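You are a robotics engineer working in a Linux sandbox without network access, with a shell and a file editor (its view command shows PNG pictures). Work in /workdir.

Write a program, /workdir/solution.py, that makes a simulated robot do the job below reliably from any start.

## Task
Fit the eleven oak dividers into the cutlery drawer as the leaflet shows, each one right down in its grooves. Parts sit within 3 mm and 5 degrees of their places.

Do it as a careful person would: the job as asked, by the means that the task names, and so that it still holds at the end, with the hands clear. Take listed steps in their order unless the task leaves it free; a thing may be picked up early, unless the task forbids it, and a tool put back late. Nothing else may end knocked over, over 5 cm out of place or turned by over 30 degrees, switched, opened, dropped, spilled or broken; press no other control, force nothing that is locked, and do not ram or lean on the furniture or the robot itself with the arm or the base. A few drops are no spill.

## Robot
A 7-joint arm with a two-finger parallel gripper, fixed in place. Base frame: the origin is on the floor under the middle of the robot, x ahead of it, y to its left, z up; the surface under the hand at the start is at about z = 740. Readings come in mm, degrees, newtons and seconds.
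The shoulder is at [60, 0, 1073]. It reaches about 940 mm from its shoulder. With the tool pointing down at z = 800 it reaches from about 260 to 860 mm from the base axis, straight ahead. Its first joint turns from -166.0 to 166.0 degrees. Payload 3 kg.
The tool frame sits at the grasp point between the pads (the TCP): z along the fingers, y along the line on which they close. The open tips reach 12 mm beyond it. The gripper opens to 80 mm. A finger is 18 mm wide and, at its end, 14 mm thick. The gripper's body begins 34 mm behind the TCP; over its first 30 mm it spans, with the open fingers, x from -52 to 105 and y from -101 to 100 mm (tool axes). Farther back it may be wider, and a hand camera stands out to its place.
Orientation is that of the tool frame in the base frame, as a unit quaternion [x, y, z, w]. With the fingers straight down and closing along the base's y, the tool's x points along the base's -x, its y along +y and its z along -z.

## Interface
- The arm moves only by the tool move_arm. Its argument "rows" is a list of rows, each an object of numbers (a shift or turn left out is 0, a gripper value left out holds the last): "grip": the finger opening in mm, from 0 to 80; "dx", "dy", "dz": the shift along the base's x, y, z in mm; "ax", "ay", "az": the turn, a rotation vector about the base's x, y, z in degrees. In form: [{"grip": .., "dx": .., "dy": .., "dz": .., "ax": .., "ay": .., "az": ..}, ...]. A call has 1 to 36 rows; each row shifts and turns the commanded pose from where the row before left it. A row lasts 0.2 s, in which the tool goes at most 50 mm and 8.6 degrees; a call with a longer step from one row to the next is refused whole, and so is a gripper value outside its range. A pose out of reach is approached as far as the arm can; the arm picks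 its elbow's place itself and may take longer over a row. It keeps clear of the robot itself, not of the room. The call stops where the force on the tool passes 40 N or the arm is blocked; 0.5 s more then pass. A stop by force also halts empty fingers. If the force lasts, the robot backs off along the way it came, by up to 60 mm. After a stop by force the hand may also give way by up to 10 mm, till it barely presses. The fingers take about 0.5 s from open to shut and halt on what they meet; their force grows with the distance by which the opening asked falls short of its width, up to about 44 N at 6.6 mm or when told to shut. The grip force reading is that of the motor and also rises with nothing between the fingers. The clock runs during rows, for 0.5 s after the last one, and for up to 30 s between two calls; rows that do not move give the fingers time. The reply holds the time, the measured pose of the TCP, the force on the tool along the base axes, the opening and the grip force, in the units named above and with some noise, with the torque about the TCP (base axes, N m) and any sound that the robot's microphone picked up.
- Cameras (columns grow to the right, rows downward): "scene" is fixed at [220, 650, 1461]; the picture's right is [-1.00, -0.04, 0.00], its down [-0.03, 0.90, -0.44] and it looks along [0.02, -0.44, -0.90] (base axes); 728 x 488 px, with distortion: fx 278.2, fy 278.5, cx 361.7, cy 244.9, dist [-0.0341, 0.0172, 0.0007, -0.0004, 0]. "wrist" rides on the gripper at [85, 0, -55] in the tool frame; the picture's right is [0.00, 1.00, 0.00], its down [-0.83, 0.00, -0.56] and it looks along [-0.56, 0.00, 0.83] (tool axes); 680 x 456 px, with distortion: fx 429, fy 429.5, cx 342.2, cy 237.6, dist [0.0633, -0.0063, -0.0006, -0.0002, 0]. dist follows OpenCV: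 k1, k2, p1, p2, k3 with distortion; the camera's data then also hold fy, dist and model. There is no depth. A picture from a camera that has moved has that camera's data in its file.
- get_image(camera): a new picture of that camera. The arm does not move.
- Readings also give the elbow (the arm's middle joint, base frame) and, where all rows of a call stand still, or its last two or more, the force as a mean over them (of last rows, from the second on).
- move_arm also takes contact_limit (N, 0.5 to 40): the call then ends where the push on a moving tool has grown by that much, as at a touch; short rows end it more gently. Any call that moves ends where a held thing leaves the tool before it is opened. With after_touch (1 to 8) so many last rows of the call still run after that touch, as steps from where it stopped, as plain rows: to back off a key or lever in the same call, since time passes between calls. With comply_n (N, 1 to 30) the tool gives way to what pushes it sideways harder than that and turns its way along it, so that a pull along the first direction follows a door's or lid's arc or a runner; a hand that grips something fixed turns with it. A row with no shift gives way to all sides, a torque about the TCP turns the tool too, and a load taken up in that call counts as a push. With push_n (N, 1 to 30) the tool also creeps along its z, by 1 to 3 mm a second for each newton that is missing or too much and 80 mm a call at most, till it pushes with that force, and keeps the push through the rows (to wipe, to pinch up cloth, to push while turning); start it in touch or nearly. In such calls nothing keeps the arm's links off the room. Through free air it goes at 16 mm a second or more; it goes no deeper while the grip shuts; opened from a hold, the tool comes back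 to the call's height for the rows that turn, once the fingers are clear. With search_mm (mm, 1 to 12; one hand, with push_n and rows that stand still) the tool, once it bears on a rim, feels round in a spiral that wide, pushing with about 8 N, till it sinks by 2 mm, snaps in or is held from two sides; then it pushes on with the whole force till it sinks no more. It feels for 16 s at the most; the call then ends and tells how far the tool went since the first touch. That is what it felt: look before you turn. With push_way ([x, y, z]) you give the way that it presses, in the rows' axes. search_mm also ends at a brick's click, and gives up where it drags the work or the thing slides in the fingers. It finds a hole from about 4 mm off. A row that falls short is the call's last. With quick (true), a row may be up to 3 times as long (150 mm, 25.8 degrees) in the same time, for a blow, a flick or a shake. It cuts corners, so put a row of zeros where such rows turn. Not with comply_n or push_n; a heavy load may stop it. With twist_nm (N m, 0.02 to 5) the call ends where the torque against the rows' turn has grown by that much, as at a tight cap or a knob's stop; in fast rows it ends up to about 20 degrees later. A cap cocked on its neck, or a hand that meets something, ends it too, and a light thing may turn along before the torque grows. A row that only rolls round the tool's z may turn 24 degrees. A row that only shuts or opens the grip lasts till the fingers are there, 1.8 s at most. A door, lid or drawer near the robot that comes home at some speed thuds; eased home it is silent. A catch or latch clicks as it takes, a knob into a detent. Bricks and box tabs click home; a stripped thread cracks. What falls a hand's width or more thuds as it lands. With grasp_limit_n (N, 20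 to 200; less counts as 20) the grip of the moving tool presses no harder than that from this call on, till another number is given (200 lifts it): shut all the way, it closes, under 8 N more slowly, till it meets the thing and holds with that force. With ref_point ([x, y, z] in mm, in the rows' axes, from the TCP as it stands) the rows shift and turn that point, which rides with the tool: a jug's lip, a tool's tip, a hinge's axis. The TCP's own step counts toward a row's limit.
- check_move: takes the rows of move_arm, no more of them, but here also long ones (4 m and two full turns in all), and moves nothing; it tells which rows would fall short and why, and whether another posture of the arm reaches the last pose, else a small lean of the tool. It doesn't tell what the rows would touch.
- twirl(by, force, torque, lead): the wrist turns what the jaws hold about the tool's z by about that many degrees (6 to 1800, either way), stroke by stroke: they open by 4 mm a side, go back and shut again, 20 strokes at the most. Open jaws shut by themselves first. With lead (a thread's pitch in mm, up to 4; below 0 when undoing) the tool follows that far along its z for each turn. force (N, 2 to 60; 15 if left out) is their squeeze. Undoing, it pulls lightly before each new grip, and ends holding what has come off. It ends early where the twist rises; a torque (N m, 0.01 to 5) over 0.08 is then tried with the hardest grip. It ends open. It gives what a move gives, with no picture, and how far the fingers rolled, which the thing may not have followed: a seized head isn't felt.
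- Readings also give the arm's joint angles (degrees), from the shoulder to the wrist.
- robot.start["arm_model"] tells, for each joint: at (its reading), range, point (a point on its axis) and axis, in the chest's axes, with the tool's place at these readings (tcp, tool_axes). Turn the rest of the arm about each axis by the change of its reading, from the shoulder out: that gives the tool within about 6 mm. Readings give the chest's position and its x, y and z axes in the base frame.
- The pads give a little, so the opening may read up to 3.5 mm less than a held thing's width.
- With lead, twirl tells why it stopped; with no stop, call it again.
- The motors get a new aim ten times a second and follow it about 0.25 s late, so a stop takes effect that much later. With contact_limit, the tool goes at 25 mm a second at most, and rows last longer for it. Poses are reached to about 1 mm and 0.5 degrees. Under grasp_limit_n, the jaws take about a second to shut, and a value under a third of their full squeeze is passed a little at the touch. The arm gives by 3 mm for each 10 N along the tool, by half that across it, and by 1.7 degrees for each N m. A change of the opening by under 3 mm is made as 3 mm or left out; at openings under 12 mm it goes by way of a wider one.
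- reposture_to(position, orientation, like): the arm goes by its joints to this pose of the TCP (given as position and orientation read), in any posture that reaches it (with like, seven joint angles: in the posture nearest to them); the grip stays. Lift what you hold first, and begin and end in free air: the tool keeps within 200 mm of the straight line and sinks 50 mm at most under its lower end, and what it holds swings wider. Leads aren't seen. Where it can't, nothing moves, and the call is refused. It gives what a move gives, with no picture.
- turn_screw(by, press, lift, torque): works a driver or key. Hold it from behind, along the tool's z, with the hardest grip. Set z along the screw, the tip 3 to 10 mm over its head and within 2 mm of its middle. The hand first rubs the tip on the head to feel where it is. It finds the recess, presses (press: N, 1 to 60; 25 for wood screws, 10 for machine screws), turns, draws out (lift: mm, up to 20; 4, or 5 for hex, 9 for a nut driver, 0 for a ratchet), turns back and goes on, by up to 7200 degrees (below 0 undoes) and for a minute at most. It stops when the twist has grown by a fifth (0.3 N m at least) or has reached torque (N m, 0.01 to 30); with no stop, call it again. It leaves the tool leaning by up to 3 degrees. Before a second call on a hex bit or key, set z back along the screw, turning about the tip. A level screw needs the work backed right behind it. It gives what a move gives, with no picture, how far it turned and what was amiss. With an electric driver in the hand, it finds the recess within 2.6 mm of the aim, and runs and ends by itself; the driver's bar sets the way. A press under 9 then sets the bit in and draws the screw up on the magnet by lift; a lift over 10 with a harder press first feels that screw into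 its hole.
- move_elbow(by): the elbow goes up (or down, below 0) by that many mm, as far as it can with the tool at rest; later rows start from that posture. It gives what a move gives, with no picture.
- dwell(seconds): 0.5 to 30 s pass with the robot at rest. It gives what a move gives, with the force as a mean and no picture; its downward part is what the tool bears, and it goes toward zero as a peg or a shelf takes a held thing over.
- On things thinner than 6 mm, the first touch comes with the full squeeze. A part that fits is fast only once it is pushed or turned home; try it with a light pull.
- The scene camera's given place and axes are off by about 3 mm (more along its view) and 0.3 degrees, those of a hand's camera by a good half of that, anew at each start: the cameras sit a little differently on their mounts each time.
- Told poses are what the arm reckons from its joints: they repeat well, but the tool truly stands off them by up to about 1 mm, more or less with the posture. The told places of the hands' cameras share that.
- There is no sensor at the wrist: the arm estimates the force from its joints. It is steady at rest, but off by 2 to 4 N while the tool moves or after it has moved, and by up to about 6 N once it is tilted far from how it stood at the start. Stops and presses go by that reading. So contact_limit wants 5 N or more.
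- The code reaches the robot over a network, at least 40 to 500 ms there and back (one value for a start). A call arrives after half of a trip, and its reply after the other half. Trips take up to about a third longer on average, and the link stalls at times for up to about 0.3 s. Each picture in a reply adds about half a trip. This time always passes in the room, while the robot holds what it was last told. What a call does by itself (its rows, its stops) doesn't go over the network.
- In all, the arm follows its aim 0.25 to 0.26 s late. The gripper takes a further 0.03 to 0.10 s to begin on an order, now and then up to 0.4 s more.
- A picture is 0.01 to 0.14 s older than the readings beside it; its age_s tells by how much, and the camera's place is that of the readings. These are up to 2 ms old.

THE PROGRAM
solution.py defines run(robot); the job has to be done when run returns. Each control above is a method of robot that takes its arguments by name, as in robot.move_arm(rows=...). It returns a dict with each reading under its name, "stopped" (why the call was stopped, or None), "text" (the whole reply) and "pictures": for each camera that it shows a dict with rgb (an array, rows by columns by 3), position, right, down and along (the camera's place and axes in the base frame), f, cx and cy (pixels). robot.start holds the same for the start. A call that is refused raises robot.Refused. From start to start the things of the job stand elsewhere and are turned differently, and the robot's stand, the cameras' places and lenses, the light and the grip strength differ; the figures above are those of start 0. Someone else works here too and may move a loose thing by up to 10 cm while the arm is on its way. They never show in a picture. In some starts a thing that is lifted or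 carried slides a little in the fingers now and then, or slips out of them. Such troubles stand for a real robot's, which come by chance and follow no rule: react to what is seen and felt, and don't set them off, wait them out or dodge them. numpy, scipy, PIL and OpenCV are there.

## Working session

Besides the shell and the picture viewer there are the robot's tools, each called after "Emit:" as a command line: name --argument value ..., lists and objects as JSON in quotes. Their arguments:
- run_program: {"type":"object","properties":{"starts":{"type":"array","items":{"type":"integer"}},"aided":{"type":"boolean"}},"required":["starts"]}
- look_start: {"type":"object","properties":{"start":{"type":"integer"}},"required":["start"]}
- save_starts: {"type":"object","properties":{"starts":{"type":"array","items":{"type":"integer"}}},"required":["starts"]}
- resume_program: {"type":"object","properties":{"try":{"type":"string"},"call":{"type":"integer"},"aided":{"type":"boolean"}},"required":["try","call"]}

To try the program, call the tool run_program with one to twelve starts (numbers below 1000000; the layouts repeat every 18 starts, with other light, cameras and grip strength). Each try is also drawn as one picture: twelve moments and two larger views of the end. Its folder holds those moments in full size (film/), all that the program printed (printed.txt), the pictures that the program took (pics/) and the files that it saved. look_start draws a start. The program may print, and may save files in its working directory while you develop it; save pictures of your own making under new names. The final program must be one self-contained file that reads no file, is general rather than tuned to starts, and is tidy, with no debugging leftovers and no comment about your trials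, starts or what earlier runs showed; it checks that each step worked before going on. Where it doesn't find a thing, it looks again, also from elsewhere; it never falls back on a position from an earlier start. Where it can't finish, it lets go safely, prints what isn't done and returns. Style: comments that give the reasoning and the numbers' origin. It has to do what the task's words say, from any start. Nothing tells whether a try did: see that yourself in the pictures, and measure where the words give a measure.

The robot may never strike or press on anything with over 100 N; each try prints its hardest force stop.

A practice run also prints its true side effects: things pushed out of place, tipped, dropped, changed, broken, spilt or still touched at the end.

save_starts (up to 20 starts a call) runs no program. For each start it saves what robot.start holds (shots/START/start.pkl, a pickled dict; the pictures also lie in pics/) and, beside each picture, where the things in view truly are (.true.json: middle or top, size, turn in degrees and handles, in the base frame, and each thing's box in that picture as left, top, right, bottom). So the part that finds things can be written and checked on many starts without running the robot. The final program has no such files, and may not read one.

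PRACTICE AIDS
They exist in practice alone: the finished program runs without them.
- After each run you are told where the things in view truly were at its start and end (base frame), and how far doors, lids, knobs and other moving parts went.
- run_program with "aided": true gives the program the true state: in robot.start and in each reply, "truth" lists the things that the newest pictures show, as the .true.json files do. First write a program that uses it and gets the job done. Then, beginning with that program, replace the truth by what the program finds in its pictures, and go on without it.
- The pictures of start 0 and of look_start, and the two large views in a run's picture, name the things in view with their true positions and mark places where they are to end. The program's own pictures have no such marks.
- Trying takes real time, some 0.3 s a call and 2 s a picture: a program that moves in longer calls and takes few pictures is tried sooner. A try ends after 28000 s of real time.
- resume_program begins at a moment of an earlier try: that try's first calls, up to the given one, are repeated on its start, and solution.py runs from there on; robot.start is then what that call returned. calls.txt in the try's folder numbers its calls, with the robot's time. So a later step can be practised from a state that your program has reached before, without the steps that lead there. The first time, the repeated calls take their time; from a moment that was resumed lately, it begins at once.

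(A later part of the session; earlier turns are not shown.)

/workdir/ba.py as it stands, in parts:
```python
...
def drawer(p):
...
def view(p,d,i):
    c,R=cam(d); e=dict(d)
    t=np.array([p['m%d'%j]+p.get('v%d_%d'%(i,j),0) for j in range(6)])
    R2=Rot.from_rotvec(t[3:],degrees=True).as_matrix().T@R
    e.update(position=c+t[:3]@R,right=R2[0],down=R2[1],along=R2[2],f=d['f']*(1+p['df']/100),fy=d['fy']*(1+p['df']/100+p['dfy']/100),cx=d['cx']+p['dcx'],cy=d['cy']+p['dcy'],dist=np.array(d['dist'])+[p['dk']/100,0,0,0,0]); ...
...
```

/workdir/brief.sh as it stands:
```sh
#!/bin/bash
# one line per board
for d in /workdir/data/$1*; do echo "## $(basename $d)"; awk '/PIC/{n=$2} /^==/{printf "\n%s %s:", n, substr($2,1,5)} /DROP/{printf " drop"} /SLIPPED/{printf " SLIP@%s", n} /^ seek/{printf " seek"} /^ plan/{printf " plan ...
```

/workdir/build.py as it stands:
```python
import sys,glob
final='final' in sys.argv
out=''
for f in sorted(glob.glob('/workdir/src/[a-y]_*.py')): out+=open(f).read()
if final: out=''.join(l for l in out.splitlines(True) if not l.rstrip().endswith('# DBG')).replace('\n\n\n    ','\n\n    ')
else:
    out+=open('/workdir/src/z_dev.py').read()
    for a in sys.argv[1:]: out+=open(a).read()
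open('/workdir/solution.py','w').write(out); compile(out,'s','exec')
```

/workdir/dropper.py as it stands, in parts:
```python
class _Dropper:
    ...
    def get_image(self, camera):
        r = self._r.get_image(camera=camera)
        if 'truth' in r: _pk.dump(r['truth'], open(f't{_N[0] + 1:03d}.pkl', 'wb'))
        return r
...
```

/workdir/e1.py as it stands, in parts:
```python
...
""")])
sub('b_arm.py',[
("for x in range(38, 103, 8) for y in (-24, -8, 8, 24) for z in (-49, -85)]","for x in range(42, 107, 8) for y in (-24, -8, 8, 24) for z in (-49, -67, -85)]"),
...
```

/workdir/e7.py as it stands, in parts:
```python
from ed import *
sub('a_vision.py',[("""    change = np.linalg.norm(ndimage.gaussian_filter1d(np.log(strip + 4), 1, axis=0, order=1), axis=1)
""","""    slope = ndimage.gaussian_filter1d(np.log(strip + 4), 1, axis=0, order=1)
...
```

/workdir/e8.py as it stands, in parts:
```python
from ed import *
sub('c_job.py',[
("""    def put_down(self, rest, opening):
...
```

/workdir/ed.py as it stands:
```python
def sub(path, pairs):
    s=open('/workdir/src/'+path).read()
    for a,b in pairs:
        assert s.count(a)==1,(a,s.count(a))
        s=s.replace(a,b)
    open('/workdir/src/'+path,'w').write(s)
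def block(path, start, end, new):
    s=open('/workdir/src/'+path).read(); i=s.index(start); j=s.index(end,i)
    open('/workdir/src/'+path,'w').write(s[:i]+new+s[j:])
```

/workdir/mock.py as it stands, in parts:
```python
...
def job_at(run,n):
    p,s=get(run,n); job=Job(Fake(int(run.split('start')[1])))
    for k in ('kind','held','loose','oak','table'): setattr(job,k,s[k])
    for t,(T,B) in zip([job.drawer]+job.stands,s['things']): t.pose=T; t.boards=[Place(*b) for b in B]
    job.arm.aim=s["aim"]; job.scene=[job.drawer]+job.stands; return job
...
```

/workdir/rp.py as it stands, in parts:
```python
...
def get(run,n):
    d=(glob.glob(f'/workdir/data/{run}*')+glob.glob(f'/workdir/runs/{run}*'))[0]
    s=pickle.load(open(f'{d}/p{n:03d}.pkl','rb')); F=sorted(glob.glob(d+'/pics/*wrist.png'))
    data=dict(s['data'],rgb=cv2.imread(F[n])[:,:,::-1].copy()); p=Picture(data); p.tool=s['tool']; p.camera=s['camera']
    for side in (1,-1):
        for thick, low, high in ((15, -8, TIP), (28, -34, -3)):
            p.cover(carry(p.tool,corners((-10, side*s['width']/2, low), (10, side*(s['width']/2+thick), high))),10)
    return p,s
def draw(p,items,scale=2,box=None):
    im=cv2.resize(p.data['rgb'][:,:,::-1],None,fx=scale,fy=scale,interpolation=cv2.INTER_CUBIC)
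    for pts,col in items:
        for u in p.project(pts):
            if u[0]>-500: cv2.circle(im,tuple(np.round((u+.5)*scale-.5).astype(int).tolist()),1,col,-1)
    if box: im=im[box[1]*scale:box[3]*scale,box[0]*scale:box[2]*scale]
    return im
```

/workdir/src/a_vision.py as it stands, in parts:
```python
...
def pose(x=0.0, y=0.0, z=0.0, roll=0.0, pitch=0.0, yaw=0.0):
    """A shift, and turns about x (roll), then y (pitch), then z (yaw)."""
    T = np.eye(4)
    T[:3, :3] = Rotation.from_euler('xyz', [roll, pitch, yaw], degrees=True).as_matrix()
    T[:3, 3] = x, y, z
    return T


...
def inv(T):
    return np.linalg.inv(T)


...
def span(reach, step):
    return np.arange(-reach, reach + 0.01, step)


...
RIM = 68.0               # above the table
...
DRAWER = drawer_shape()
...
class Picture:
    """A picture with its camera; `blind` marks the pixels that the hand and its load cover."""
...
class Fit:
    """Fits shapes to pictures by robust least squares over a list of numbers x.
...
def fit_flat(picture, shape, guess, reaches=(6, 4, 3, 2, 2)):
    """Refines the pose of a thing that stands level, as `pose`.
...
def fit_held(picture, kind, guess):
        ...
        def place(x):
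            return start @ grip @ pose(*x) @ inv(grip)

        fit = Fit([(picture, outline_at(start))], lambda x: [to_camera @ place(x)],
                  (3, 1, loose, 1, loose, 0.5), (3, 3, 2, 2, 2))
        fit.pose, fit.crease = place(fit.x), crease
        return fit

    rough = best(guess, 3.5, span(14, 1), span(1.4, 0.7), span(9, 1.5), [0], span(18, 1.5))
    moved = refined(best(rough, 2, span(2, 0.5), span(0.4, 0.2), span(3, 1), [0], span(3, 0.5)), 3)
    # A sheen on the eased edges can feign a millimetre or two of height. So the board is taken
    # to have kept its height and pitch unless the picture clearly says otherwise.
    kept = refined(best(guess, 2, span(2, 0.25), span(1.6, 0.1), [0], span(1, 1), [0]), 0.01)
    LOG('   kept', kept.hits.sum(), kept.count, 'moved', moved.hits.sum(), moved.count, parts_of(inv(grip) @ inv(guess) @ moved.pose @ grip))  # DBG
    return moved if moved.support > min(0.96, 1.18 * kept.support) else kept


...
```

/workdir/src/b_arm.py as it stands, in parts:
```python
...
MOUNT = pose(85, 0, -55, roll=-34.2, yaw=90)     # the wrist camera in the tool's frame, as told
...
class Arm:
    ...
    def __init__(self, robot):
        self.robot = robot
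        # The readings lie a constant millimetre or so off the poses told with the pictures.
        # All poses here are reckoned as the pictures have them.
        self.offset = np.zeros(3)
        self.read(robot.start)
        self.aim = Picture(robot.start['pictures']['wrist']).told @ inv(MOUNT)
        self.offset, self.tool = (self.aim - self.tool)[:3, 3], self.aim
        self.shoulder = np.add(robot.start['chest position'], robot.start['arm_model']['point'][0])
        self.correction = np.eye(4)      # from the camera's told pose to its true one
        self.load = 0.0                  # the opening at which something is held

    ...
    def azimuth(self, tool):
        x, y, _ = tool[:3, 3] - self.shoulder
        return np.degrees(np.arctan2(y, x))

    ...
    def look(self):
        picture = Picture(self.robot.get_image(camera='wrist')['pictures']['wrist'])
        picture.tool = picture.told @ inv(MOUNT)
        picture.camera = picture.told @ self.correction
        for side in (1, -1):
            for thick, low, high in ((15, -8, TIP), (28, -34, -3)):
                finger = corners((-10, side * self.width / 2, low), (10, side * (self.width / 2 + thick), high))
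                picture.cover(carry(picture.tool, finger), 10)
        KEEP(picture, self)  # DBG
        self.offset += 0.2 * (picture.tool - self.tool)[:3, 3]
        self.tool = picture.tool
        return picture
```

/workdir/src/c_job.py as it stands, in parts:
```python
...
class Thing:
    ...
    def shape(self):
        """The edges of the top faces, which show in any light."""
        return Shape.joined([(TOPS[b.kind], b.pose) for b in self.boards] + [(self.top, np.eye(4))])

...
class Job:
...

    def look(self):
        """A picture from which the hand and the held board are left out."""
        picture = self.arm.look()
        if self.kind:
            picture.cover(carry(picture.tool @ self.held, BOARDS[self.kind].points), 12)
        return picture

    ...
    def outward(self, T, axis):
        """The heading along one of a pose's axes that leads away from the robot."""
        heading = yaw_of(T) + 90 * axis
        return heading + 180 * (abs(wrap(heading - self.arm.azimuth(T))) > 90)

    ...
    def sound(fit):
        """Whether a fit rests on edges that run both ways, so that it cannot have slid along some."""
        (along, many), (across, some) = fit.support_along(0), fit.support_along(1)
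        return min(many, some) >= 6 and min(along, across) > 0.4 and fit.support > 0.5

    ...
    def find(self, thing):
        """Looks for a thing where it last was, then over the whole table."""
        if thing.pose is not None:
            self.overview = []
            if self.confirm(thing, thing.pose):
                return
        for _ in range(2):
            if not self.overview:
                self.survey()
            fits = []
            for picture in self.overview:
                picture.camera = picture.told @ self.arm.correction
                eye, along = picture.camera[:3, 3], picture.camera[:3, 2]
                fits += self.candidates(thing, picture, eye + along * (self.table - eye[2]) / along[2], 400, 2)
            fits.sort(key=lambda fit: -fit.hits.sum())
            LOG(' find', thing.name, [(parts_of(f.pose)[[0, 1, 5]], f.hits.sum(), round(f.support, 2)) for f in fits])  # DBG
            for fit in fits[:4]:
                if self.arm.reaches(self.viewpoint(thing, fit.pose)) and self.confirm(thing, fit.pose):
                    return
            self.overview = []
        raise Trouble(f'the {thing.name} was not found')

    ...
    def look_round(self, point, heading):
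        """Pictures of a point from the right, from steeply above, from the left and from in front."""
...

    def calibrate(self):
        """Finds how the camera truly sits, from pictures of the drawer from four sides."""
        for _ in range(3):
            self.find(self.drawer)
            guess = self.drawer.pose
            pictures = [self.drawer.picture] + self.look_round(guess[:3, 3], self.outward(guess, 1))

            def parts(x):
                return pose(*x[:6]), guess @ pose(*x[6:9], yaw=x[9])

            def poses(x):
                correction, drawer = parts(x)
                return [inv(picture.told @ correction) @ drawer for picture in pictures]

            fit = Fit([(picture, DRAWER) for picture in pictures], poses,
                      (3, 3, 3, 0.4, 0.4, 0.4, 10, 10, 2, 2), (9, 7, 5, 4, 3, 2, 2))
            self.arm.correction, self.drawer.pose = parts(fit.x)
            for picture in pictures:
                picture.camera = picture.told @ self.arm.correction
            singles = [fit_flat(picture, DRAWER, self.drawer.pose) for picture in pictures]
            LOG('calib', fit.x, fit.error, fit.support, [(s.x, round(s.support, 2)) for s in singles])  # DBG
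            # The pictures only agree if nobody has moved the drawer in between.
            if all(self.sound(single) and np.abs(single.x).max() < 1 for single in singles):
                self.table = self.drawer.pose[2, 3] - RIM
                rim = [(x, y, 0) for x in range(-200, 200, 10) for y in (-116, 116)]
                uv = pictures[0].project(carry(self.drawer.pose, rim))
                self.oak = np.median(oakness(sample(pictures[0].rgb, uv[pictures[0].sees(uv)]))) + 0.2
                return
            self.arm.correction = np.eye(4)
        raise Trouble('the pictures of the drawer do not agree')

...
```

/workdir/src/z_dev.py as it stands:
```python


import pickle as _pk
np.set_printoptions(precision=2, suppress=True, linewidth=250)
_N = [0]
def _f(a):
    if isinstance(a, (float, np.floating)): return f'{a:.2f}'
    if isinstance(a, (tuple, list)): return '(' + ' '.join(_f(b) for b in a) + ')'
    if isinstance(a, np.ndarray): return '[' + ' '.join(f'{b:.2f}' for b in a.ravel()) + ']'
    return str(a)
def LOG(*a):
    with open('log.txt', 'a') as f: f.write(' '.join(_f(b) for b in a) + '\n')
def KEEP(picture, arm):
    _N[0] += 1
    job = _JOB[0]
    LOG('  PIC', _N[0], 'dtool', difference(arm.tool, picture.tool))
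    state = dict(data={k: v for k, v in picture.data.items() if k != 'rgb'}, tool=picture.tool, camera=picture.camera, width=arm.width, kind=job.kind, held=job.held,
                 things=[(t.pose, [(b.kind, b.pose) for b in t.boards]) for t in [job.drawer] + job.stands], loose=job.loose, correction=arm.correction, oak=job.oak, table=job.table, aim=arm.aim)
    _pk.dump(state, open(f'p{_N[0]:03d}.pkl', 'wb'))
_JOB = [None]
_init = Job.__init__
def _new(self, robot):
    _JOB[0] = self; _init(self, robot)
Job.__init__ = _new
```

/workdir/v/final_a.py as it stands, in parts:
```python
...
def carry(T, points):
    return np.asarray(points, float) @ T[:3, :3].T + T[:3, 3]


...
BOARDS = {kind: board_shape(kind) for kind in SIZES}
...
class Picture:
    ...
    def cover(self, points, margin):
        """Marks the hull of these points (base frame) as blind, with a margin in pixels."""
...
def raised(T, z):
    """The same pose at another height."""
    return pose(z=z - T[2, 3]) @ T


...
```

```bash
cd /workdir && cat > e9.py <<'EOF'
from ed import *
sub('b_arm.py',[
("        self.correction = np.eye(4)      # from the camera's told pose to its true one\n",
 "        self.errors = np.zeros(8)        # of the camera on its mount and of the hand's tilt\n"),
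("""    def look(self):
        picture = Picture(self.robot.get_image(camera='wrist')['pictures']['wrist'])
        picture.tool = picture.told @ inv(MOUNT)
        picture.camera = picture.told @ self.correction
""","""    def true_poses(self, picture, errors):
        \"\"\"Where the tool and the camera truly were when a picture was taken.

        The first six errors are the camera's pose on its mount. The last two are a tilt of the
        hand along and across the arm's plane, which comes from the zero marks of the joints.
        \"\"\"
        tool = picture.told @ inv(MOUNT)
        plane = pose(*tool[:3, 3], yaw=self.azimuth(tool))
        tool = plane @ pose(roll=errors[6], pitch=errors[7]) @ inv(plane) @ tool
        return tool, tool @ MOUNT @ pose(*errors[:6])

    def look(self):
        picture = Picture(self.robot.get_image(camera='wrist')['pictures']['wrist'])
        picture.tool, picture.camera = self.true_poses(picture, self.errors)
"""),
("""        self.offset += 0.2 * (picture.tool - self.tool)[:3, 3]
        self.tool = picture.tool
""","""        self.offset += 0.2 * (picture.tool - self.tool)[:3, 3]
        self.tool = picture.told @ inv(MOUNT)
"""),
])
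sub('c_job.py',[
("                picture.camera = picture.told @ self.arm.correction\n                eye,","                _, picture.camera = self.arm.true_poses(picture, self.arm.errors)\n                eye,"),
])
block('c_job.py','    def calibrate(self):','                self.table = self.drawer.pose[2, 3] - RIM','''    def calibrate(self):
        """Finds the errors of the camera and the arm, from pictures of the drawer from four sides."""
        arm = self.arm
        for _ in range(3):
            self.find(self.drawer)
            guess = self.drawer.pose
            pictures = [self.drawer.picture] + self.look_round(guess[:3, 3], self.outward(guess, 1))

            def place(x):
                return guess @ pose(*x[8:11], yaw=x[11])

            def poses(x):
                return [inv(arm.true_poses(picture, x[:8])[1]) @ place(x) for picture in pictures]

            # The camera is said to be off by about 1.5 mm and 0.15 degrees. Its turns are held
            # tighter than that, as they would else soak up the arm's errors from view to view.
            fit = Fit([(picture, DRAWER) for picture in pictures], poses,
                      (1, 1, 2, 0.05, 0.05, 0.05, 0.1, 0.1, 10, 10, 2, 2), (9, 7, 5, 4, 3, 2, 2))
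            for picture in pictures:
                _, picture.camera = arm.true_poses(picture, fit.x[:8])
            singles = [fit_flat(picture, DRAWER, place(fit.x)) for picture in pictures]
            LOG('calib', fit.x, fit.error, fit.support, [(s.x, round(s.support, 2)) for s in singles])  # DBG
            # The pictures only agree, to the arm's millimetre or so, if nobody has moved the drawer.
            if all(self.sound(single) and (np.abs(single.x) < (2, 2, 2, 1)).all() for single in singles):
                arm.errors, self.drawer.pose = fit.x[:8], place(fit.x)
''')
sub('c_job.py',[("            self.arm.correction = np.eye(4)\n","")])
sub('z_dev.py',[("correction=arm.correction","errors=arm.errors")])
sub('a_vision.py',[("span(14, 1), span(1.4, 0.7)","span(14, 1), span(2.1, 0.7)"),("span(2, 0.25), span(1.6, 0.1)","span(2, 0.25), span(2.2, 0.1)")])
EOF
python e9.py && python build.py && python -c "import solution" && grep -n "fit_held\|\.camera\b.*\.tool\|picture\.tool" src/*.py
```

```text
src/a_vision.py:457:    return picture.project((picture.tool @ held @ (x, 0, -0.1, 1))[..., :3])
src/a_vision.py:473:    stop = carry(picture.tool @ held, (inv(held)[0, 3] + 30 * np.sign(held[0, 0]), 0, 0))
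src/a_vision.py:505:def fit_held(picture, kind, guess):
src/a_vision.py:510:    to_camera = inv(picture.camera) @ picture.tool
src/a_vision.py:523:        uv, normals, scale = shape_pixels(picture, outline_at(T).only(slice(0, None, 2)), picture.tool @ poses)
src/b_arm.py:204:        picture.tool, picture.camera = self.true_poses(picture, self.errors)
src/b_arm.py:208:                picture.cover(carry(picture.tool, finger), 10)
src/b_arm.py:210:        self.offset += 0.2 * (picture.tool - self.tool)[:3, 3]
src/c_job.py:109:            picture.cover(carry(picture.tool @ self.held, BOARDS[self.kind].points), 12)
src/c_job.py:711:            fit = fit_held(arm.look(), kind, self.held)
src/z_dev.py:16:    LOG('  PIC', _N[0], 'dtool', difference(arm.tool, picture.tool))
src/z_dev.py:17:    state = dict(data={k: v for k, v in picture.data.items() if k != 'rgb'}, tool=picture.tool, camera=picture.camera, width=arm.width, kind=job.kind, held=job.held,
```

Emit:
run_program --starts '[120,114]'

```text
start 120: the program ran to its end; ended at 745 s after 386 calls; force stops 0; side effects: none; picture: runs/035_start120/film.png
truly, at the start (base frame, mm): drawer carcass middle [475.0, 416.0, 792.0], turned -47.0 degrees; end liner middle [184.0, 738.0, 771.0], turned 44.0 degrees; end liner middle [253.0, 667.0, 771.0], turned 44.0 degrees; grooved divider middle [207.0, 714.0, 771.0], turned 44.0 degrees; three-slot divider middle [161.0, 762.0, 771.0], turned 44.0 degrees; three-slot divider middle [230.0, 690.0, 771.0], turned 44.0 degrees; two-slot divider middle [646.0, 107.0, 771.0], turned 61.0 degrees; two-slot divider middle [704.0, 75.0, 771.0], turned 61.0 degrees; two-slot divider middle [762.0, 43.0, 771.0], turned 61.0 degrees; plain divider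 middle [675.0, 91.0, 771.0], turned 61.0 degrees; plain divider middle [733.0, 59.0, 771.0], turned 61.0 degrees; plain divider middle [791.0, 27.0, 771.0], turned 61.0 degrees; slotted stand middle [718.0, 67.0, 749.0], turned -29.0 degrees
truly, at the end (base frame, mm): drawer carcass middle [475.0, 417.0, 792.0], turned -47.0 degrees; end liner middle [627.0, 255.0, 777.0], turned 43.0 degrees; end liner middle [348.0, 552.0, 777.0], turned -137.0 degrees; grooved divider middle [511.0, 379.0, 777.0], turned 43.0 degrees; three-slot divider middle [588.0, 297.0, 777.0], turned 43.0 degrees; three-slot divider middle [550.0, 337.0, 777.0], turned 43.0 degrees; two-slot divider middle [568.0, 317.0, 777.0], turned 133.0 degrees; two-slot divider middle [528.0, 278.0, 777.0], turned 133.0 degrees; two-slot divider middle [609.0, 355.0, 777.0], turned 133.0 degrees; plain divider middle [429.0, 465.0, 777.0], turned 133.0 degrees; plain divider middle [388.0, 427.0, 777.0], turned 133.0 degrees; plain divider middle [471.0, 503.0, 777.0], turned 133.0 degrees

start 114: the program ran to its end; ended at 686 s after 379 calls; force stops 0; side effects: none; picture: runs/035_start114/film.png
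truly, at the start (base frame, mm): drawer carcass middle [447.0, 289.0, 792.0], turned -45.0 degrees; end liner middle [178.0, 589.0, 771.0], turned 50.0 degrees; end liner middle [253.0, 525.0, 771.0], turned 50.0 degrees; grooved divider middle [203.0, 567.0, 771.0], turned 50.0 degrees; three-slot divider middle [153.0, 610.0, 771.0], turned 50.0 degrees; three-slot divider middle [228.0, 546.0, 771.0], turned 50.0 degrees; two-slot divider middle [707.0, 108.0, 771.0], turned 67.0 degrees; two-slot divider middle [767.0, 82.0, 771.0], turned 67.0 degrees; two-slot divider middle [828.0, 56.0, 771.0], turned 67.0 degrees; plain divider middle [737.0, 95.0, 771.0], turned 67.0 degrees; plain divider middle [798.0, 69.0, 771.0], turned 67.0 degrees; plain divider middle [858.0, 43.0, 771.0], turned 67.0 degrees; slotted stand middle [783.0, 76.0, 749.0], turned -23.0 degrees
truly, at the end (base frame, mm): drawer carcass middle [447.0, 290.0, 792.0], turned -45.0 degrees; end liner middle [604.0, 133.0, 777.0], turned 45.0 degrees; end liner middle [315.0, 420.0, 777.0], turned -135.0 degrees; grooved divider middle [484.0, 253.0, 777.0], turned 45.0 degrees; three-slot divider middle [564.0, 173.0, 777.0], turned 45.0 degrees; three-slot divider middle [524.0, 213.0, 777.0], turned 45.0 degrees; two-slot divider middle [544.0, 193.0, 777.0], turned 135.0 degrees; two-slot divider middle [504.0, 153.0, 777.0], turned 135.0 degrees; two-slot divider middle [583.0, 233.0, 777.0], turned 135.0 degrees; plain divider middle [399.0, 336.0, 777.0], turned 135.0 degrees; plain divider middle [360.0, 297.0, 777.0], turned 135.0 degrees; plain divider middle [439.0, 376.0, 777.0], turned 135.0 degrees
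```

```bash
cd /workdir && cp -r runs/035_* data/ && ./brief.sh 035 && grep -h "^calib" data/035_*/log.txt | cut -c1-400 && grep -h "  held" data/035_start120/log.txt && grep -h "   at [1345]" data/035_start120/log.txt | cut -c1-150 | head -48
```

```text
## 035_start114
 FIND FIND FIND|10 end: room32 p-1.8|15 end: p-1.0|20 groov: p-0.3|25 three: p-0.2|30 three: p-0.1|35 two-s: p-0.7|40 two-s: p-0.1|45 two-s: p-0.9|50 plain: p-0.5|55 plain: p-0.6|60 plain: p-0.7
## 035_start120
 FIND FIND FIND|10 end: p-0.5|14 end: RETRY@18 p1.7|22 groov: p0.1|27 three: p0.1|32 three: p0.2|37 two-s: p0.1|42 two-s: p-0.6|47 two-s: p0.2|52 plain: p-0.1|57 plain: p-0.3|62 plain: p0.1 DOUBT
calib [-0.97 1.72 -2.67 -0.04 -0.10 0.03 -0.13 0.01 2.77 -0.26 3.18 -0.04] [0.17 0.15 0.10 0.02 0.03 0.03 0.01 0.01 0.11 0.09 0.11 0.03] 0.99 (([-0.10 0.24 0.06 0.03] 1.00) ([0.05 -0.05 0.00 0.01] 0.99) ([0.01 -0.05 0.10 0.01] 0.98) ([-0.06 -0.07 0.09 -0.03] 0.98) ([0.14 0.10 -0.25 -0.01] 1.00))
calib [-0.89 -3.61 -4.68 -0.01 0.23 -0.24 0.38 0.10 -3.34 -5.87 1.77 0.21] [0.20 0.16 0.12 0.02 0.03 0.03 0.02 0.02 0.12 0.10 0.11 0.04] 0.91 (([-0.22 -0.07 -0.03 -0.02] 0.95) ([0.01 -0.02 0.19 0.01] 0.88) ([0.61 0.03 0.21 -0.04] 0.95) ([0.01 0.07 -0.13 -0.05] 0.88) ([-0.37 0.06 -0.06 0.05] 0.95))
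  held [-0.98 0.04 1.38 -0.72 0.15 0.09] sup (0.85 68) (1.00 7) (1.00 90)
  held [0.63 -0.00 0.09 -0.27 3.22 0.16] sup (1.00 66) (1.00 7) (0.99 90)
  held [0.07 0.05 0.00 -0.02 0.00 -0.01] sup (1.00 74) (1.00 7) (0.92 90)
  held [0.14 0.01 0.78 -0.17 0.02 0.10] sup (1.00 64) (1.00 7) (0.99 90)
  held [0.33 0.13 2.08 0.22 -0.15 0.34] sup (0.97 64) (1.00 5) (1.00 90)
  held [0.07 0.11 0.59 -0.01 3.85 0.30] sup (1.00 60) (1.00 5) (1.00 90)
  held [0.41 0.13 -0.63 -0.76 0.20 0.27] sup (0.94 68) (1.00 5) (1.00 90)
  held [0.72 0.07 -0.41 -0.89 0.60 0.29] sup (0.95 64) (1.00 5) (1.00 90)
  held [0.78 0.11 -3.71 -0.30 4.69 0.30] sup (0.91 68) (1.00 5) (1.00 90)
  held [0.72 0.02 -0.14 -0.77 0.36 0.17] sup (0.97 64) (1.00 5) (1.00 90)
  held [0.37 0.03 -0.58 -0.54 2.64 0.18] sup (0.95 66) (1.00 5) (1.00 90)
  held [0.48 0.11 0.10 -0.42 0.55 0.33] sup (0.92 64) (1.00 5) (1.00 90)
   at 1 along 0.08 across [-0.90 -2.70] depth [4.36 -0.75] F [-5.16 0.20 3.60] M [0.02 0.47 -0.10]
   at 3 along 0.64 across [0.64 0.73] depth [4.62 6.65] F [0.21 -5.59 1.20] M [-0.05 0.25 -0.13]
   at 4 along 0.74 across [1.59 1.23] depth [6.51 9.04] F [-0.75 -4.30 0.50] M [0.12 0.18 -0.12]
   at 5 along 0.26 across [1.25 0.88] depth [14.07 15.04] F [0.17 1.13 4.10] M [0.07 0.14 0.08]
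   at 1 along 0.66 across [-0.76 -3.17] depth [2.16 -4.39] F [-0.84 3.20 7.00] M [-0.09 -0.05 0.07]
   at 3 along 1.34 across [0.44 -0.75] depth [1.67 2.08] F [3.06 -2.20 8.70] M [-0.30 -0.18 0.12]
   at 4 along 1.35 across [3.15 3.03] depth [4.42 6.99] F [0.39 1.33 0.10] M [-0.18 -0.05 0.11]
   at 5 along 0.98 across [1.21 1.09] depth [13.05 11.84] F [1.60 1.52 1.30] M [-0.27 -0.31 0.14]
   at 1 along 2.41 across [-1.73 -2.90] depth [2.36 -1.30] F [-0.37 2.13 3.50] M [0.02 0.16 -0.08]
   at 3 along 2.64 across [0.79 1.18] depth [3.27 5.91] F [1.18 -0.95 4.40] M [-0.16 0.02 -0.10]
   at 4 along 2.82 across [1.23 1.60] depth [4.54 7.44] F [1.54 -3.22 0.80] M [-0.19 0.07 -0.09]
   at 5 along 2.12 across [0.28 1.20] depth [12.38 13.39] F [1.67 1.72 1.10] M [-0.14 -0.02 0.02]
   at 1 along -0.05 across [-1.20 -3.06] depth [3.20 -3.02] F [-3.31 3.75 2.90] M [-0.18 -0.02 -0.02]
   at 3 along 0.13 across [0.25 -0.17] depth [3.73 4.67] F [-2.71 -1.07 3.30] M [-0.20 0.05 -0.03]
   at 4 along 0.30 across [1.00 0.78] depth [5.78 7.01] F [-0.68 -1.89 0.30] M [-0.30 0.01 0.12]
   at 5 along 0.04 across [-0.19 -0.58] depth [14.30 13.39] F [-0.24 1.84 0.40] M [-0.19 0.05 0.11]
   at 1 along -0.54 across [-1.33 -3.68] depth [2.72 -3.33] F [-3.50 1.63 4.30] M [0.06 -0.02 0.16]
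   at 3 along 0.80 across [0.87 1.34] depth [3.00 4.88] F [0.46 -1.50 5.20] M [-0.04 0.01 0.12]
   at 4 along 0.05 across [0.88 1.03] depth [5.36 7.10] F [1.24 -1.30 0.20] M [-0.29 -0.18 0.01]
   at 5 along 0.05 across [0.08 0.23] depth [13.42 13.51] F [2.33 3.06 0.60] M [0.06 -0.04 0.13]
   at 1 along 0.17 across [-1.60 -2.85] depth [2.14 -3.99] F [-2.93 1.91 4.10] M [-0.01 0.12 0.03]
   at 3 along 0.99 across [0.63 1.44] depth [3.17 5.78] F [0.41 -0.72 3.90] M [-0.19 0.07 0.09]
   at 4 along 0.70 across [1.07 1.73] depth [5.51 6.34] F [1.30 -1.80 -0.90] M [-0.48 -0.14 0.02]
   at 5 along 0.16 across [-0.15 0.96] depth [13.32 12.67] F [2.75 2.91 0.60] M [-0.25 -0.03 0.07]
   at 1 along -1.48 across [-1.26 -2.57] depth [2.96 -2.71] F [-6.65 -0.14 1.10] M [0.12 0.21 -0.10]
   at 3 along 0.28 across [1.12 1.65] depth [2.03 4.70] F [-4.14 -1.61 2.10] M [-0.11 0.15 -0.28]
   at 4 along -0.29 across [1.40 1.02] depth [4.79 6.89] F [-0.73 -1.26 0.80] M [-0.47 0.17 -0.05]
   at 5 along 0.19 across [1.29 0.89] depth [13.80 14.09] F [-1.02 1.65 0.70] M [-0.34 0.04 0.07]
   at 1 along -1.08 across [-1.75 -3.13] depth [2.99 -3.19] F [-6.29 0.07 2.20] M [-0.08 -0.09 -0.01]
   at 3 along 0.51 across [0.70 1.69] depth [2.43 5.04] F [-3.59 -2.47 2.20] M [-0.07 0.14 -0.24]
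   at 4 along 0.77 across [1.58 1.55] depth [4.29 7.05] F [-1.55 -2.87 2.10] M [-0.36 0.14 -0.09]
   at 5 along 0.31 across [1.17 1.13] depth [13.28 14.20] F [-0.84 0.30 0.70] M [-0.11 0.03 0.05]
   at 1 along -1.07 across [-1.30 -3.03] depth [3.43 -2.90] F [-5.68 2.45 1.00] M [0.00 0.12 -0.24]
   at 3 along 0.90 across [0.86 1.72] depth [2.69 6.26] F [-2.61 -3.20 -0.70] M [-0.15 0.19 -0.12]
   at 4 along 0.19 across [1.81 1.47] depth [5.78 8.00] F [-0.46 -1.69 1.00] M [-0.41 0.17 -0.19]
   at 5 along -0.07 across [0.92 0.59] depth [13.76 14.48] F [-0.19 0.92 0.10] M [-0.19 0.09 -0.23]
   at 1 along -0.92 across [-1.57 -3.15] depth [2.90 -3.95] F [-6.27 -2.12 0.20] M [0.14 0.06 -0.11]
   at 3 along 1.00 across [1.39 2.12] depth [2.66 5.96] F [-1.64 -3.50 0.00] M [-0.00 0.01 -0.11]
   at 4 along 1.06 across [1.20 1.07] depth [4.97 7.45] F [-1.77 -3.21 -0.40] M [-0.45 0.25 0.14]
   at 5 along -0.06 across [0.44 -0.13] depth [13.86 13.74] F [-1.12 0.59 1.30] M [-0.15 0.25 0.13]
   at 1 along 0.04 across [-1.50 -2.90] depth [3.27 -3.43] F [-4.82 -0.31 -1.20] M [0.04 0.10 -0.01]
   at 3 along 0.38 across [1.30 1.43] depth [2.84 4.77] F [-5.13 -1.58 0.00] M [-0.11 -0.09 0.05]
   at 4 along 1.09 across [1.31 1.27] depth [4.22 6.94] F [-2.06 -3.20 0.90] M [-0.34 0.28 -0.13]
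   at 5 along -0.64 across [0.89 0.87] depth [13.20 12.71] F [-1.42 -0.11 0.70] M [-0.08 0.21 -0.22]
   at 1 along -0.06 across [-1.26 -3.29] depth [3.31 -2.97] F [-4.08 0.80 -0.60] M [0.11 0.16 -0.21]
   at 3 along 0.17 across [1.06 1.76] depth [2.88 4.61] F [-3.95 -2.52 -1.30] M [-0.09 0.06 -0.09]
   at 4 along 0.80 across [1.00 1.08] depth [4.81 6.35] F [-2.54 -2.56 0.80] M [-0.08 0.25 -0.06]
   at 5 along 0.77 across [0.77 0.85] depth [13.91 13.95] F [-0.96 1.30 -0.50] M [-0.07 0.16 -0.01]
```

View /workdir/runs/035_start120/film.png

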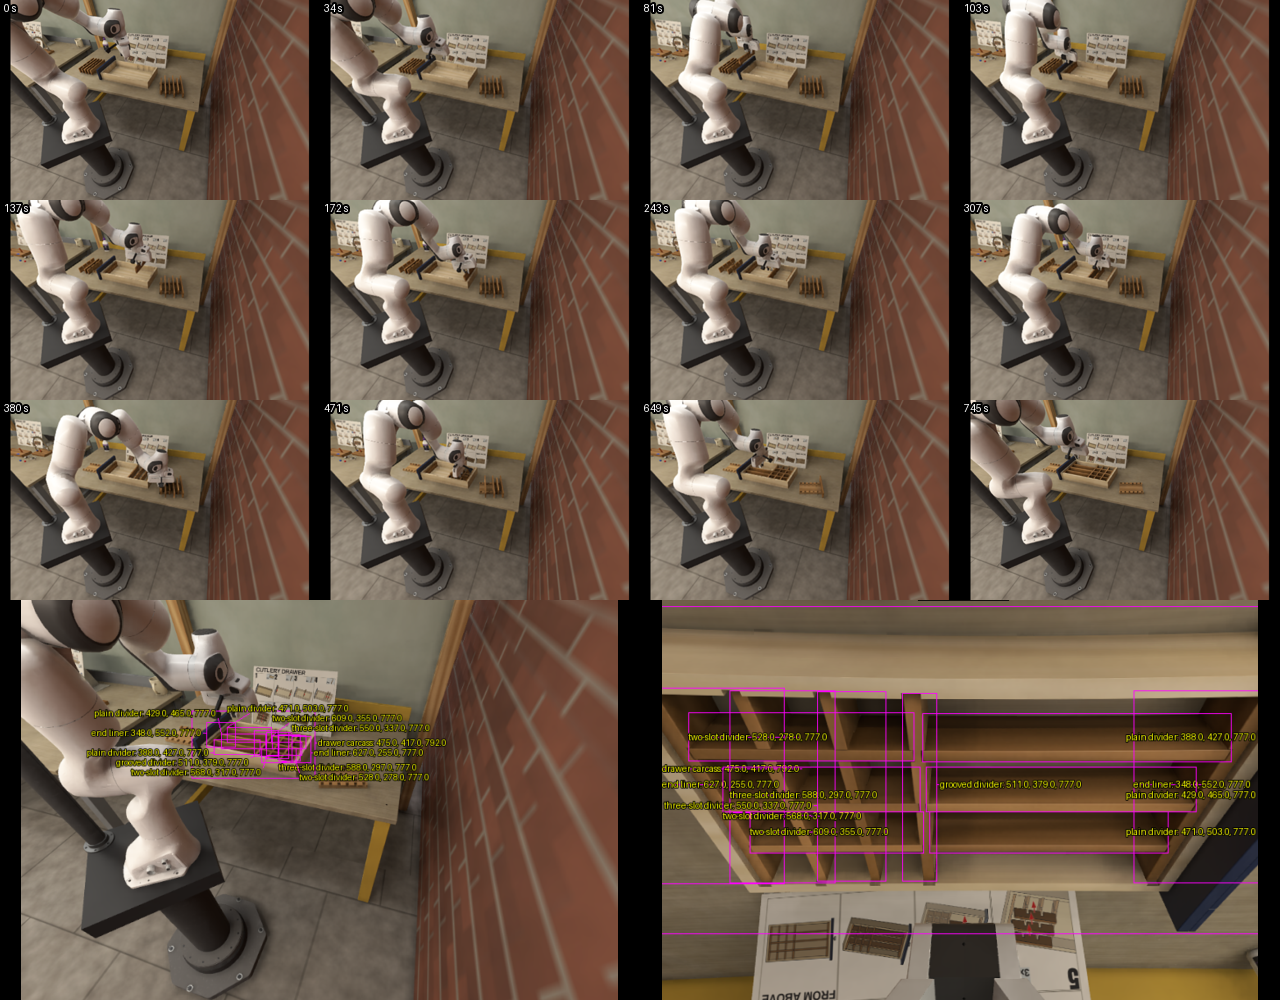

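```bash
cd /workdir && python - <<'EOF'
import glob,numpy as np,re
V=[]
for f in sorted(glob.glob('data/0[23]*/log.txt')):
    k=0;n=0
    for l in open(f):
        if l.startswith('=='): n+=1
        if l.startswith(' press'):
            a=l.split(); V.append((float(a[2]),f.split('/')[1],n,a[1],a[3]))
v=np.array([x[0] for x in V]); print(len(v),np.histogram(v,[-10,-4,-3,-2,-1.5,-1,-.5,0,.5,1,1.5,2,3,4,6,10,30])[0])
print([x for x in V if x[0]>1.0 or x[0]<-2])
EOF
grep " final" data/035_start120/log.txt; grep -n -A3 -B12 "press 28 1.7\|press 28 1.6" data/035_start120/log.txt | cut -c1-200
```

```text
154 [ 0  0  0  2 11 31 38 40 26  3  1  0  2  0  0  0]
[(1.01, '028_start111', 8, '0', 'True'), (1.28, '028_start111', 11, '0', 'True'), (1.07, '028_start112', 3, '0', 'True'), (3.22, '028_start112', 11, '0', 'True'), (3.12, '028_start112', 11, '0', 'True'), (1.68, '035_start120', 2, '28', 'True')]
 final end liner [0.13 -0.15 0.31] 0.45 0.69
 final end liner [-1.84 -1.40 0.22] -0.97 0.59
 final grooved divider [-0.57 0.01 0.09] 0.18 0.68
 final three-slot divider [-0.19 0.27 0.23] 0.70 0.63
 final three-slot divider [-0.16 -0.25 0.45] 0.61 0.62
 final two-slot divider [-0.42 0.43 0.05] 0.49 0.95
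 final two-slot divider [-0.33 0.31 -0.10] 0.44 0.91
 final two-slot divider [-0.42 0.28 -0.00] 0.28 0.97
 final plain divider [-0.23 -0.16 0.05] -0.07 0.99
 final plain divider [-0.18 -0.51 -0.05] -0.40 0.98
 final plain divider [-0.01 -0.85 -0.02] -0.81 0.96
142-  mv 9 e [-0.65 -1.16 0.51 -0.09 0.19 0.09] F [-0.30 -0.60 0.10] M (0.13 -0.08 -0.03) w 11.60 j (28 29 -5 119 4 34 -23) t 181.90 
143-   at down along 1.74 across [0.02 0.38] depth [32.87 33.63] F [0.63 -0.23 0.10] M [0.04 -0.15 -0.03]
144-  PIC 22 dtool [-0.09 -0.04 0.20 0.30 0.21 0.08]
145-   crease -1.81
146-   depths [32.69 33.41]
147-  grip 20.00 19.60 0.00 F [-0.30 -0.60 0.90]
148-  mv 4 e [-0.47 -0.37 0.95 -0.09 0.19 0.09] F [-0.40 0.30 1.60] M (0.01 -0.31 -0.03) w 19.60 j (28 26 -5 119 3 37 -23) t 185.20 
149-  mv 3 e [-0.33 -0.56 -0.12 -0.06 0.13 0.06] F [-1.00 -1.20 1.50] M (0.14 -0.30 0.07) w 19.60 j (28 22 -5 120 3 40 -22) t 186.60 
150-  grip 0 0.00 25.70 F [-1.00 -1.20 1.60]
151-  mv 5 e [-0.50 -0.36 0.78 -0.04 0.05 0.35] F [-2.30 -0.60 2.00] M (0.20 -0.09 0.02) w 0.00 j (36 30 -9 108 -8 40 -10) t 189.80 
152-  mv 12 e [-0.20 -0.76 -0.02 -0.00 0.01 -0.26] F [-0.40 0.30 2.10] M (0.15 0.03 0.01) w 0.00 j (35 37 -9 107 -8 34 -8) t 193.10 
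153-  mv 12 e [-0.40 -0.86 8.68 -0.00 0.01 -0.26] F [-1.10 0.40 2.70] M (0.05 0.02 -0.06) w 0.00 j (35 37 -9 107 -8 34 -8) t 195.80 stopped in row 10: the force on the tool changed by as much as was a
154: press 28 1.68 True [-1.10 0.40 2.70]
155-  mv 6 e [-0.70 -0.56 -0.92 -0.00 0.01 -0.26] F [-1.60 -0.10 0.60] M (0.06 -0.26 -0.06) w 0.00 j (36 30 -9 108 -8 40 -9) t 197.80 
156-== grooved divider
157-  mv 26 e [0.03 0.22 -0.33 -0.09 0.21 0.00] F [-2.20 -0.10 -0.30] M (0.08 -0.34 -0.06) w 0.00 j (72 30 11 98 -6 52 41) t 203.90 
```

```bash
cd /workdir && grep -n "follow drawer\|^==\|confirm drawer\|^calib\|RETRY" data/035_start120/log.txt | cut -c1-170 | head -40; grep -n -A40 "press 0 3.22" data/028_start112/log.txt | grep "press\|seek\|plan\|final" | cut -c1-200
```

```text
10: confirm drawer [494.03 402.44 804.69 0.00 0.00 -46.72] 0.92 (0.88 563) (0.97 431) 0.91
19:calib [-0.89 -3.61 -4.68 -0.01 0.23 -0.24 0.38 0.10 -3.34 -5.87 1.77 0.21] [0.20 0.16 0.12 0.02 0.03 0.03 0.02 0.02 0.12 0.10 0.11 0.04] 0.91 (([-0.22 -0.07 -0.03 -0.0
28:== end liner
42: follow drawer [-0.17 1.75 -0.10 0.02] err [0.08 0.08 0.11 0.02] sup 0.94 (0.93 198) (0.95 272)
76:== end liner
90: follow drawer [-0.74 0.25 -1.97 0.01] err [0.13 0.27 0.23 0.05] sup 0.61 (0.40 184) (0.87 144)
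113: RETRY
117: follow drawer [-0.14 -0.84 -1.38 -0.02] err [0.12 0.22 0.21 0.05] sup 0.64 (0.45 197) (0.89 143)
156:== grooved divider
169: follow drawer [-0.49 -0.59 0.32 0.23] err [0.12 0.06 0.11 0.02] sup 0.89 (0.91 269) (0.85 172)
208:== three-slot divider
221: follow drawer [-0.13 -0.70 0.17 -0.01] err [0.05 0.05 0.08 0.02] sup 0.87 (0.94 253) (0.83 389)
260:== three-slot divider
273: follow drawer [0.02 -0.41 -0.00 -0.03] err [0.04 0.07 0.07 0.02] sup 0.90 (0.91 221) (0.89 488)
312:== two-slot divider
325: follow drawer [0.38 0.19 0.21 0.05] err [0.05 0.07 0.05 0.02] sup 0.88 (0.94 318) (0.83 441)
364:== two-slot divider
377: follow drawer [-0.44 0.06 0.98 -0.00] err [0.06 0.08 0.06 0.03] sup 0.79 (0.73 354) (0.83 423)
416:== two-slot divider
429: follow drawer [1.40 -0.65 0.22 0.12] err [0.06 0.07 0.07 0.03] sup 0.81 (0.77 464) (0.85 425)
468:== plain divider
481: follow drawer [-1.04 2.85 0.34 -0.21] err [0.05 0.03 0.05 0.02] sup 0.90 (0.93 379) (0.82 142)
520:== plain divider
533: follow drawer [-0.04 -0.28 0.76 -0.02] err [0.05 0.04 0.07 0.03] sup 0.81 (0.75 399) (0.93 183)
572:== plain divider
585: follow drawer [1.57 -0.04 0.46 0.01] err [0.05 0.04 0.07 0.02] sup 0.87 (0.84 542) (0.95 182)
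626: confirm drawer [487.29 402.23 806.31 0.00 0.00 -46.34] 0.90 (0.89 1433) (0.92 1158) 0.97
734: press 0 3.22 True [0.40 0.60 -0.30]
740- press 78.60 0.22 True [0.40 1.20 0.00]
747- press -78.60 0.42 True [1.00 0.60 1.00]
753- press 0 3.12 True [1.80 1.10 0.20]
```

```bash
cd /workdir && sed -n 722,762p data/028_start112/log.txt | cut -c1-230; sed -n 84,120p data/035_start120/log.txt | grep PIC; python - <<'EOF'
from mock import *
ims=[]
for n in (16,19):
    job=job_at('035_start120',n); p,s=get('035_start120',n)
    p.cover(carry(p.tool@job.held,BOARDS[job.kind].points),12)
    fit=fit_flat(p,job.drawer.shape(),raised(job.drawer.pose,job.table+RIM)); print(fit.x,fit.support,fit.hits.sum())
    for dy in (-3,-1.5,1.5,3):
        for dx in (-1.5,0,1.5):
            f=fit_flat(p,job.drawer.shape(),raised(job.drawer.pose,job.table+RIM)@pose(dx,dy),(3,2,2)); print('  ',dx,dy,f.x+(dx,dy,0,0),round(f.support,2),f.hits.sum())
    ims.append(draw(p,[(carry(fit.pose,job.drawer.shape().points),(0,0,255))]))
cv2.imwrite('v/p.jpg',ims[0])
EOF
```

```text
 final three-slot divider [0.52 1.75 -0.20] 2.14 0.92
 final two-slot divider [-0.00 -0.61 0.05] -0.55 0.96
 final two-slot divider [-0.22 -1.33 0.57] -0.52 0.93
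 final two-slot divider [-0.20 -0.33 0.24] 0.02 0.96
 final plain divider [-0.22 -0.39 0.10] -0.19 0.98
 final plain divider [-0.01 -2.10 0.03] -2.03 0.99
 final plain divider [-0.09 0.13 -0.05] 0.24 0.97
  mv 16 e [0.51 -0.53 -0.38 0.09 0.01 0.11] F [1.50 1.70 -1.10] M (-0.07 0.24 0.12) w 0.00 j (64 12 -36 141 -6 26 -11) t 901.00 
  mv 1 e [-0.15 -0.27 -0.28 0.06 0.01 0.08] F [1.40 1.60 -1.20] M (-0.05 0.25 0.11) w 0.00 j (64 12 -36 141 -6 26 -11) t 902.00 
  mv 1 e [0.21 -0.03 -0.48 0.09 0.01 0.11] F [1.30 1.40 -1.00] M (-0.03 0.22 0.09) w 0.00 j (64 12 -36 141 -6 26 -11) t 903.10 
  mv 12 e [0.21 -0.13 0.12 0.09 0.01 0.11] F [1.10 0.00 -0.60] M (0.06 0.22 0.13) w 0.00 j (58 21 -29 140 2 19 -15) t 906.40 
  mv 12 e [0.51 0.47 10.22 0.09 0.01 0.11] F [0.40 0.60 -0.30] M (0.03 0.16 0.06) w 0.00 j (58 22 -29 140 2 18 -15) t 908.60 stopped in row 8: the force on the tool changed by as much as was asked; the commanded pose now lies on t
 press 0 3.22 True [0.40 0.60 -0.30]
  mv 5 e [0.11 -0.43 0.22 0.09 0.00 0.01] F [0.60 1.90 -1.90] M (-0.17 0.21 -0.11) w 0.00 j (62 12 -35 141 -6 26 -10) t 910.50 
  mv 1 e [-0.03 -0.30 0.02 0.06 0.01 0.11] F [0.60 1.80 -1.90] M (-0.15 0.22 -0.12) w 0.00 j (62 12 -35 141 -6 26 -10) t 911.60 
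  mv 6 e [-0.23 0.36 -0.08 0.09 0.01 0.11] F [1.10 1.00 -0.10] M (0.01 0.10 -0.08) w 0.00 j (58 22 -29 126 2 33 -14) t 913.70 
  mv 12 e [0.47 0.26 0.32 0.09 0.01 0.11] F [0.30 1.10 -0.80] M (0.00 0.16 -0.02) w 0.00 j (57 30 -26 125 7 26 -17) t 917.00 
  mv 12 e [0.07 0.46 7.22 0.09 0.01 0.11] F [0.40 1.20 0.00] M (-0.06 0.19 0.03) w 0.00 j (56 30 -26 125 7 26 -17) t 919.80 stopped in row 11: the force on the tool changed by as much as was asked; the commanded pose now lies on t
 press 78.60 0.22 True [0.40 1.20 0.00]
  mv 6 e [0.07 0.06 -0.18 0.09 0.01 0.11] F [1.00 0.20 0.20] M (0.00 0.14 -0.11) w 0.00 j (59 22 -30 126 2 32 -14) t 921.90 
  mv 10 e [0.04 0.18 -0.28 -0.21 -0.15 -0.36] F [2.30 2.10 -0.10] M (-0.10 0.30 -0.14) w 0.00 j (58 0 -36 154 -24 24 0) t 924.70 
  mv 1 e [0.13 0.03 -0.28 -0.14 -0.10 -0.25] F [2.30 2.10 -0.20] M (-0.10 0.31 -0.13) w 0.00 j (58 0 -36 154 -24 24 0) t 925.80 
  mv 1 e [0.14 0.08 -0.28 -0.21 -0.15 -0.36] F [2.40 2.10 -0.10] M (-0.09 0.31 -0.14) w 0.00 j (58 0 -36 154 -24 24 0) t 926.90 
  mv 12 e [0.14 0.48 0.52 -0.19 -0.22 0.11] F [1.60 0.90 0.40] M (-0.09 0.20 0.01) w 0.00 j (59 13 -34 154 -12 12 -8) t 930.30 
  mv 12 e [-0.16 0.28 7.42 -0.24 -0.12 0.15] F [1.00 0.60 1.00] M (0.05 0.17 -0.07) w 0.00 j (58 14 -33 154 -11 11 -8) t 932.90 stopped in row 10: the force on the tool changed by as much as was asked; the commanded pose now lies 
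 press -78.60 0.42 True [1.00 0.60 1.00]
  mv 6 e [-0.26 0.28 -0.08 -0.19 -0.22 0.11] F [1.30 0.10 -1.10] M (0.15 0.26 -0.09) w 0.00 j (62 0 -40 154 -24 24 0) t 935.00 
  mv 1 e [-0.08 0.20 -0.08 -0.13 -0.16 0.08] F [1.40 0.10 -1.20] M (0.14 0.27 -0.09) w 0.00 j (62 0 -40 154 -24 24 0) t 936.10 
  mv 6 e [-0.29 0.47 0.02 0.20 0.05 0.01] F [-0.70 0.60 -0.80] M (-0.02 -0.03 -0.08) w 0.00 j (61 12 -33 141 -7 27 -10) t 938.10 
  mv 12 e [0.11 0.67 -0.88 0.20 0.05 0.01] F [1.40 1.80 0.40] M (-0.20 0.22 0.01) w 0.00 j (56 21 -27 140 0 18 -14) t 941.40 
  mv 12 e [0.41 0.67 10.12 0.31 0.09 -0.03] F [1.80 1.10 0.20] M (-0.18 0.28 -0.03) w 0.00 j (56 21 -27 140 0 18 -14) t 943.40 stopped in row 7: the force on the tool changed by as much as was asked; the commanded pose now lies on
 press 0 3.12 True [1.80 1.10 0.20]
  mv 5 e [-0.09 0.77 -0.28 0.19 0.05 0.12] F [1.70 -0.10 -1.70] M (-0.03 0.37 -0.11) w 0.00 j (60 11 -32 141 -7 27 -10) t 945.30 
  mv 5 e [-0.37 -0.46 0.31 0.14 0.03 -0.02] F [1.00 1.50 -0.10] M (-0.04 0.38 -0.08) w 0.00 j (60 -3 -33 138 -16 42 -5) t 947.20 
  PIC 16 dtool [-0.04 0.27 -0.06 0.26 0.22 -0.03]
  PIC 17 dtool [-0.14 -0.08 -0.02 0.23 0.28 -0.05]
  PIC 18 dtool [0.18 0.36 0.08 0.26 0.20 -0.02]
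  PIC 19 dtool [0.12 -0.19 0.22 0.30 0.17 0.04]
  PIC 20 dtool [-0.30 -0.16 -0.03 0.23 0.26 0.05]
[-0.74  0.25 -1.97  0.01] 0.6067073170731707 199
   -1.5 -3 [-1.68 -3.01  0.12  0.05] 0.87 285
   0 -3 [-1.69 -3.01  0.12  0.05] 0.87 285
   1.5 -3 [ 0.92 -3.05  0.19  0.06] 0.48 159
   -1.5 -1.5 [-1.69 -3.01  0.11  0.05] 0.86 284
   0 -1.5 [-1.69 -3.01  0.12  0.05] 0.87 285
   1.5 -1.5 [ 1.29 -3.05  0.18  0.06] 0.48 160
   -1.5 1.5 [-1.38  1.3  -0.53 -0.01] 0.4 130
   0 1.5 [-1.33  2.04 -0.64  0.  ] 0.39 126
   1.5 1.5 [1.07 0.85 0.39 0.07] 0.05 17
   -1.5 3 [-1.44  3.2  -0.39  0.  ] 0.4 130
   0 3 [-1.37  2.9  -0.54  0.01] 0.4 130
   1.5 3 [ 1.27  3.37  0.35 -0.36] 0.05 15
[-0.14 -0.84 -1.38 -0.02] 0.6352941176470588 216
   -1.5 -3 [-0.85 -3.26  0.2   0.01] 0.88 300
   0 -3 [-0.85 -3.26  0.2   0.01] 0.88 300
   1.5 -3 [-0.85 -3.26  0.2   0.01] 0.88 300
   -1.5 -1.5 [-0.19 -1.02 -1.26 -0.03] 0.64 217
   0 -1.5 [-0.17 -1.   -1.28 -0.03] 0.64 217
   1.5 -1.5 [-0.19 -1.04 -1.26 -0.03] 0.64 217
   -1.5 1.5 [-0.52  1.53 -0.54 -0.01] 0.42 136
   0 1.5 [-0.2   1.68 -1.25 -0.02] 0.43 141
   1.5 1.5 [-0.88  1.27  0.33 -0.03] 0.4 130
   -1.5 3 [-0.59  3.49 -0.35 -0.02] 0.4 129
   0 3 [-0.6   3.4  -0.33 -0.02] 0.39 127
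   1.5 3 [-0.62  3.52 -0.29 -0.02] 0.4 131
```

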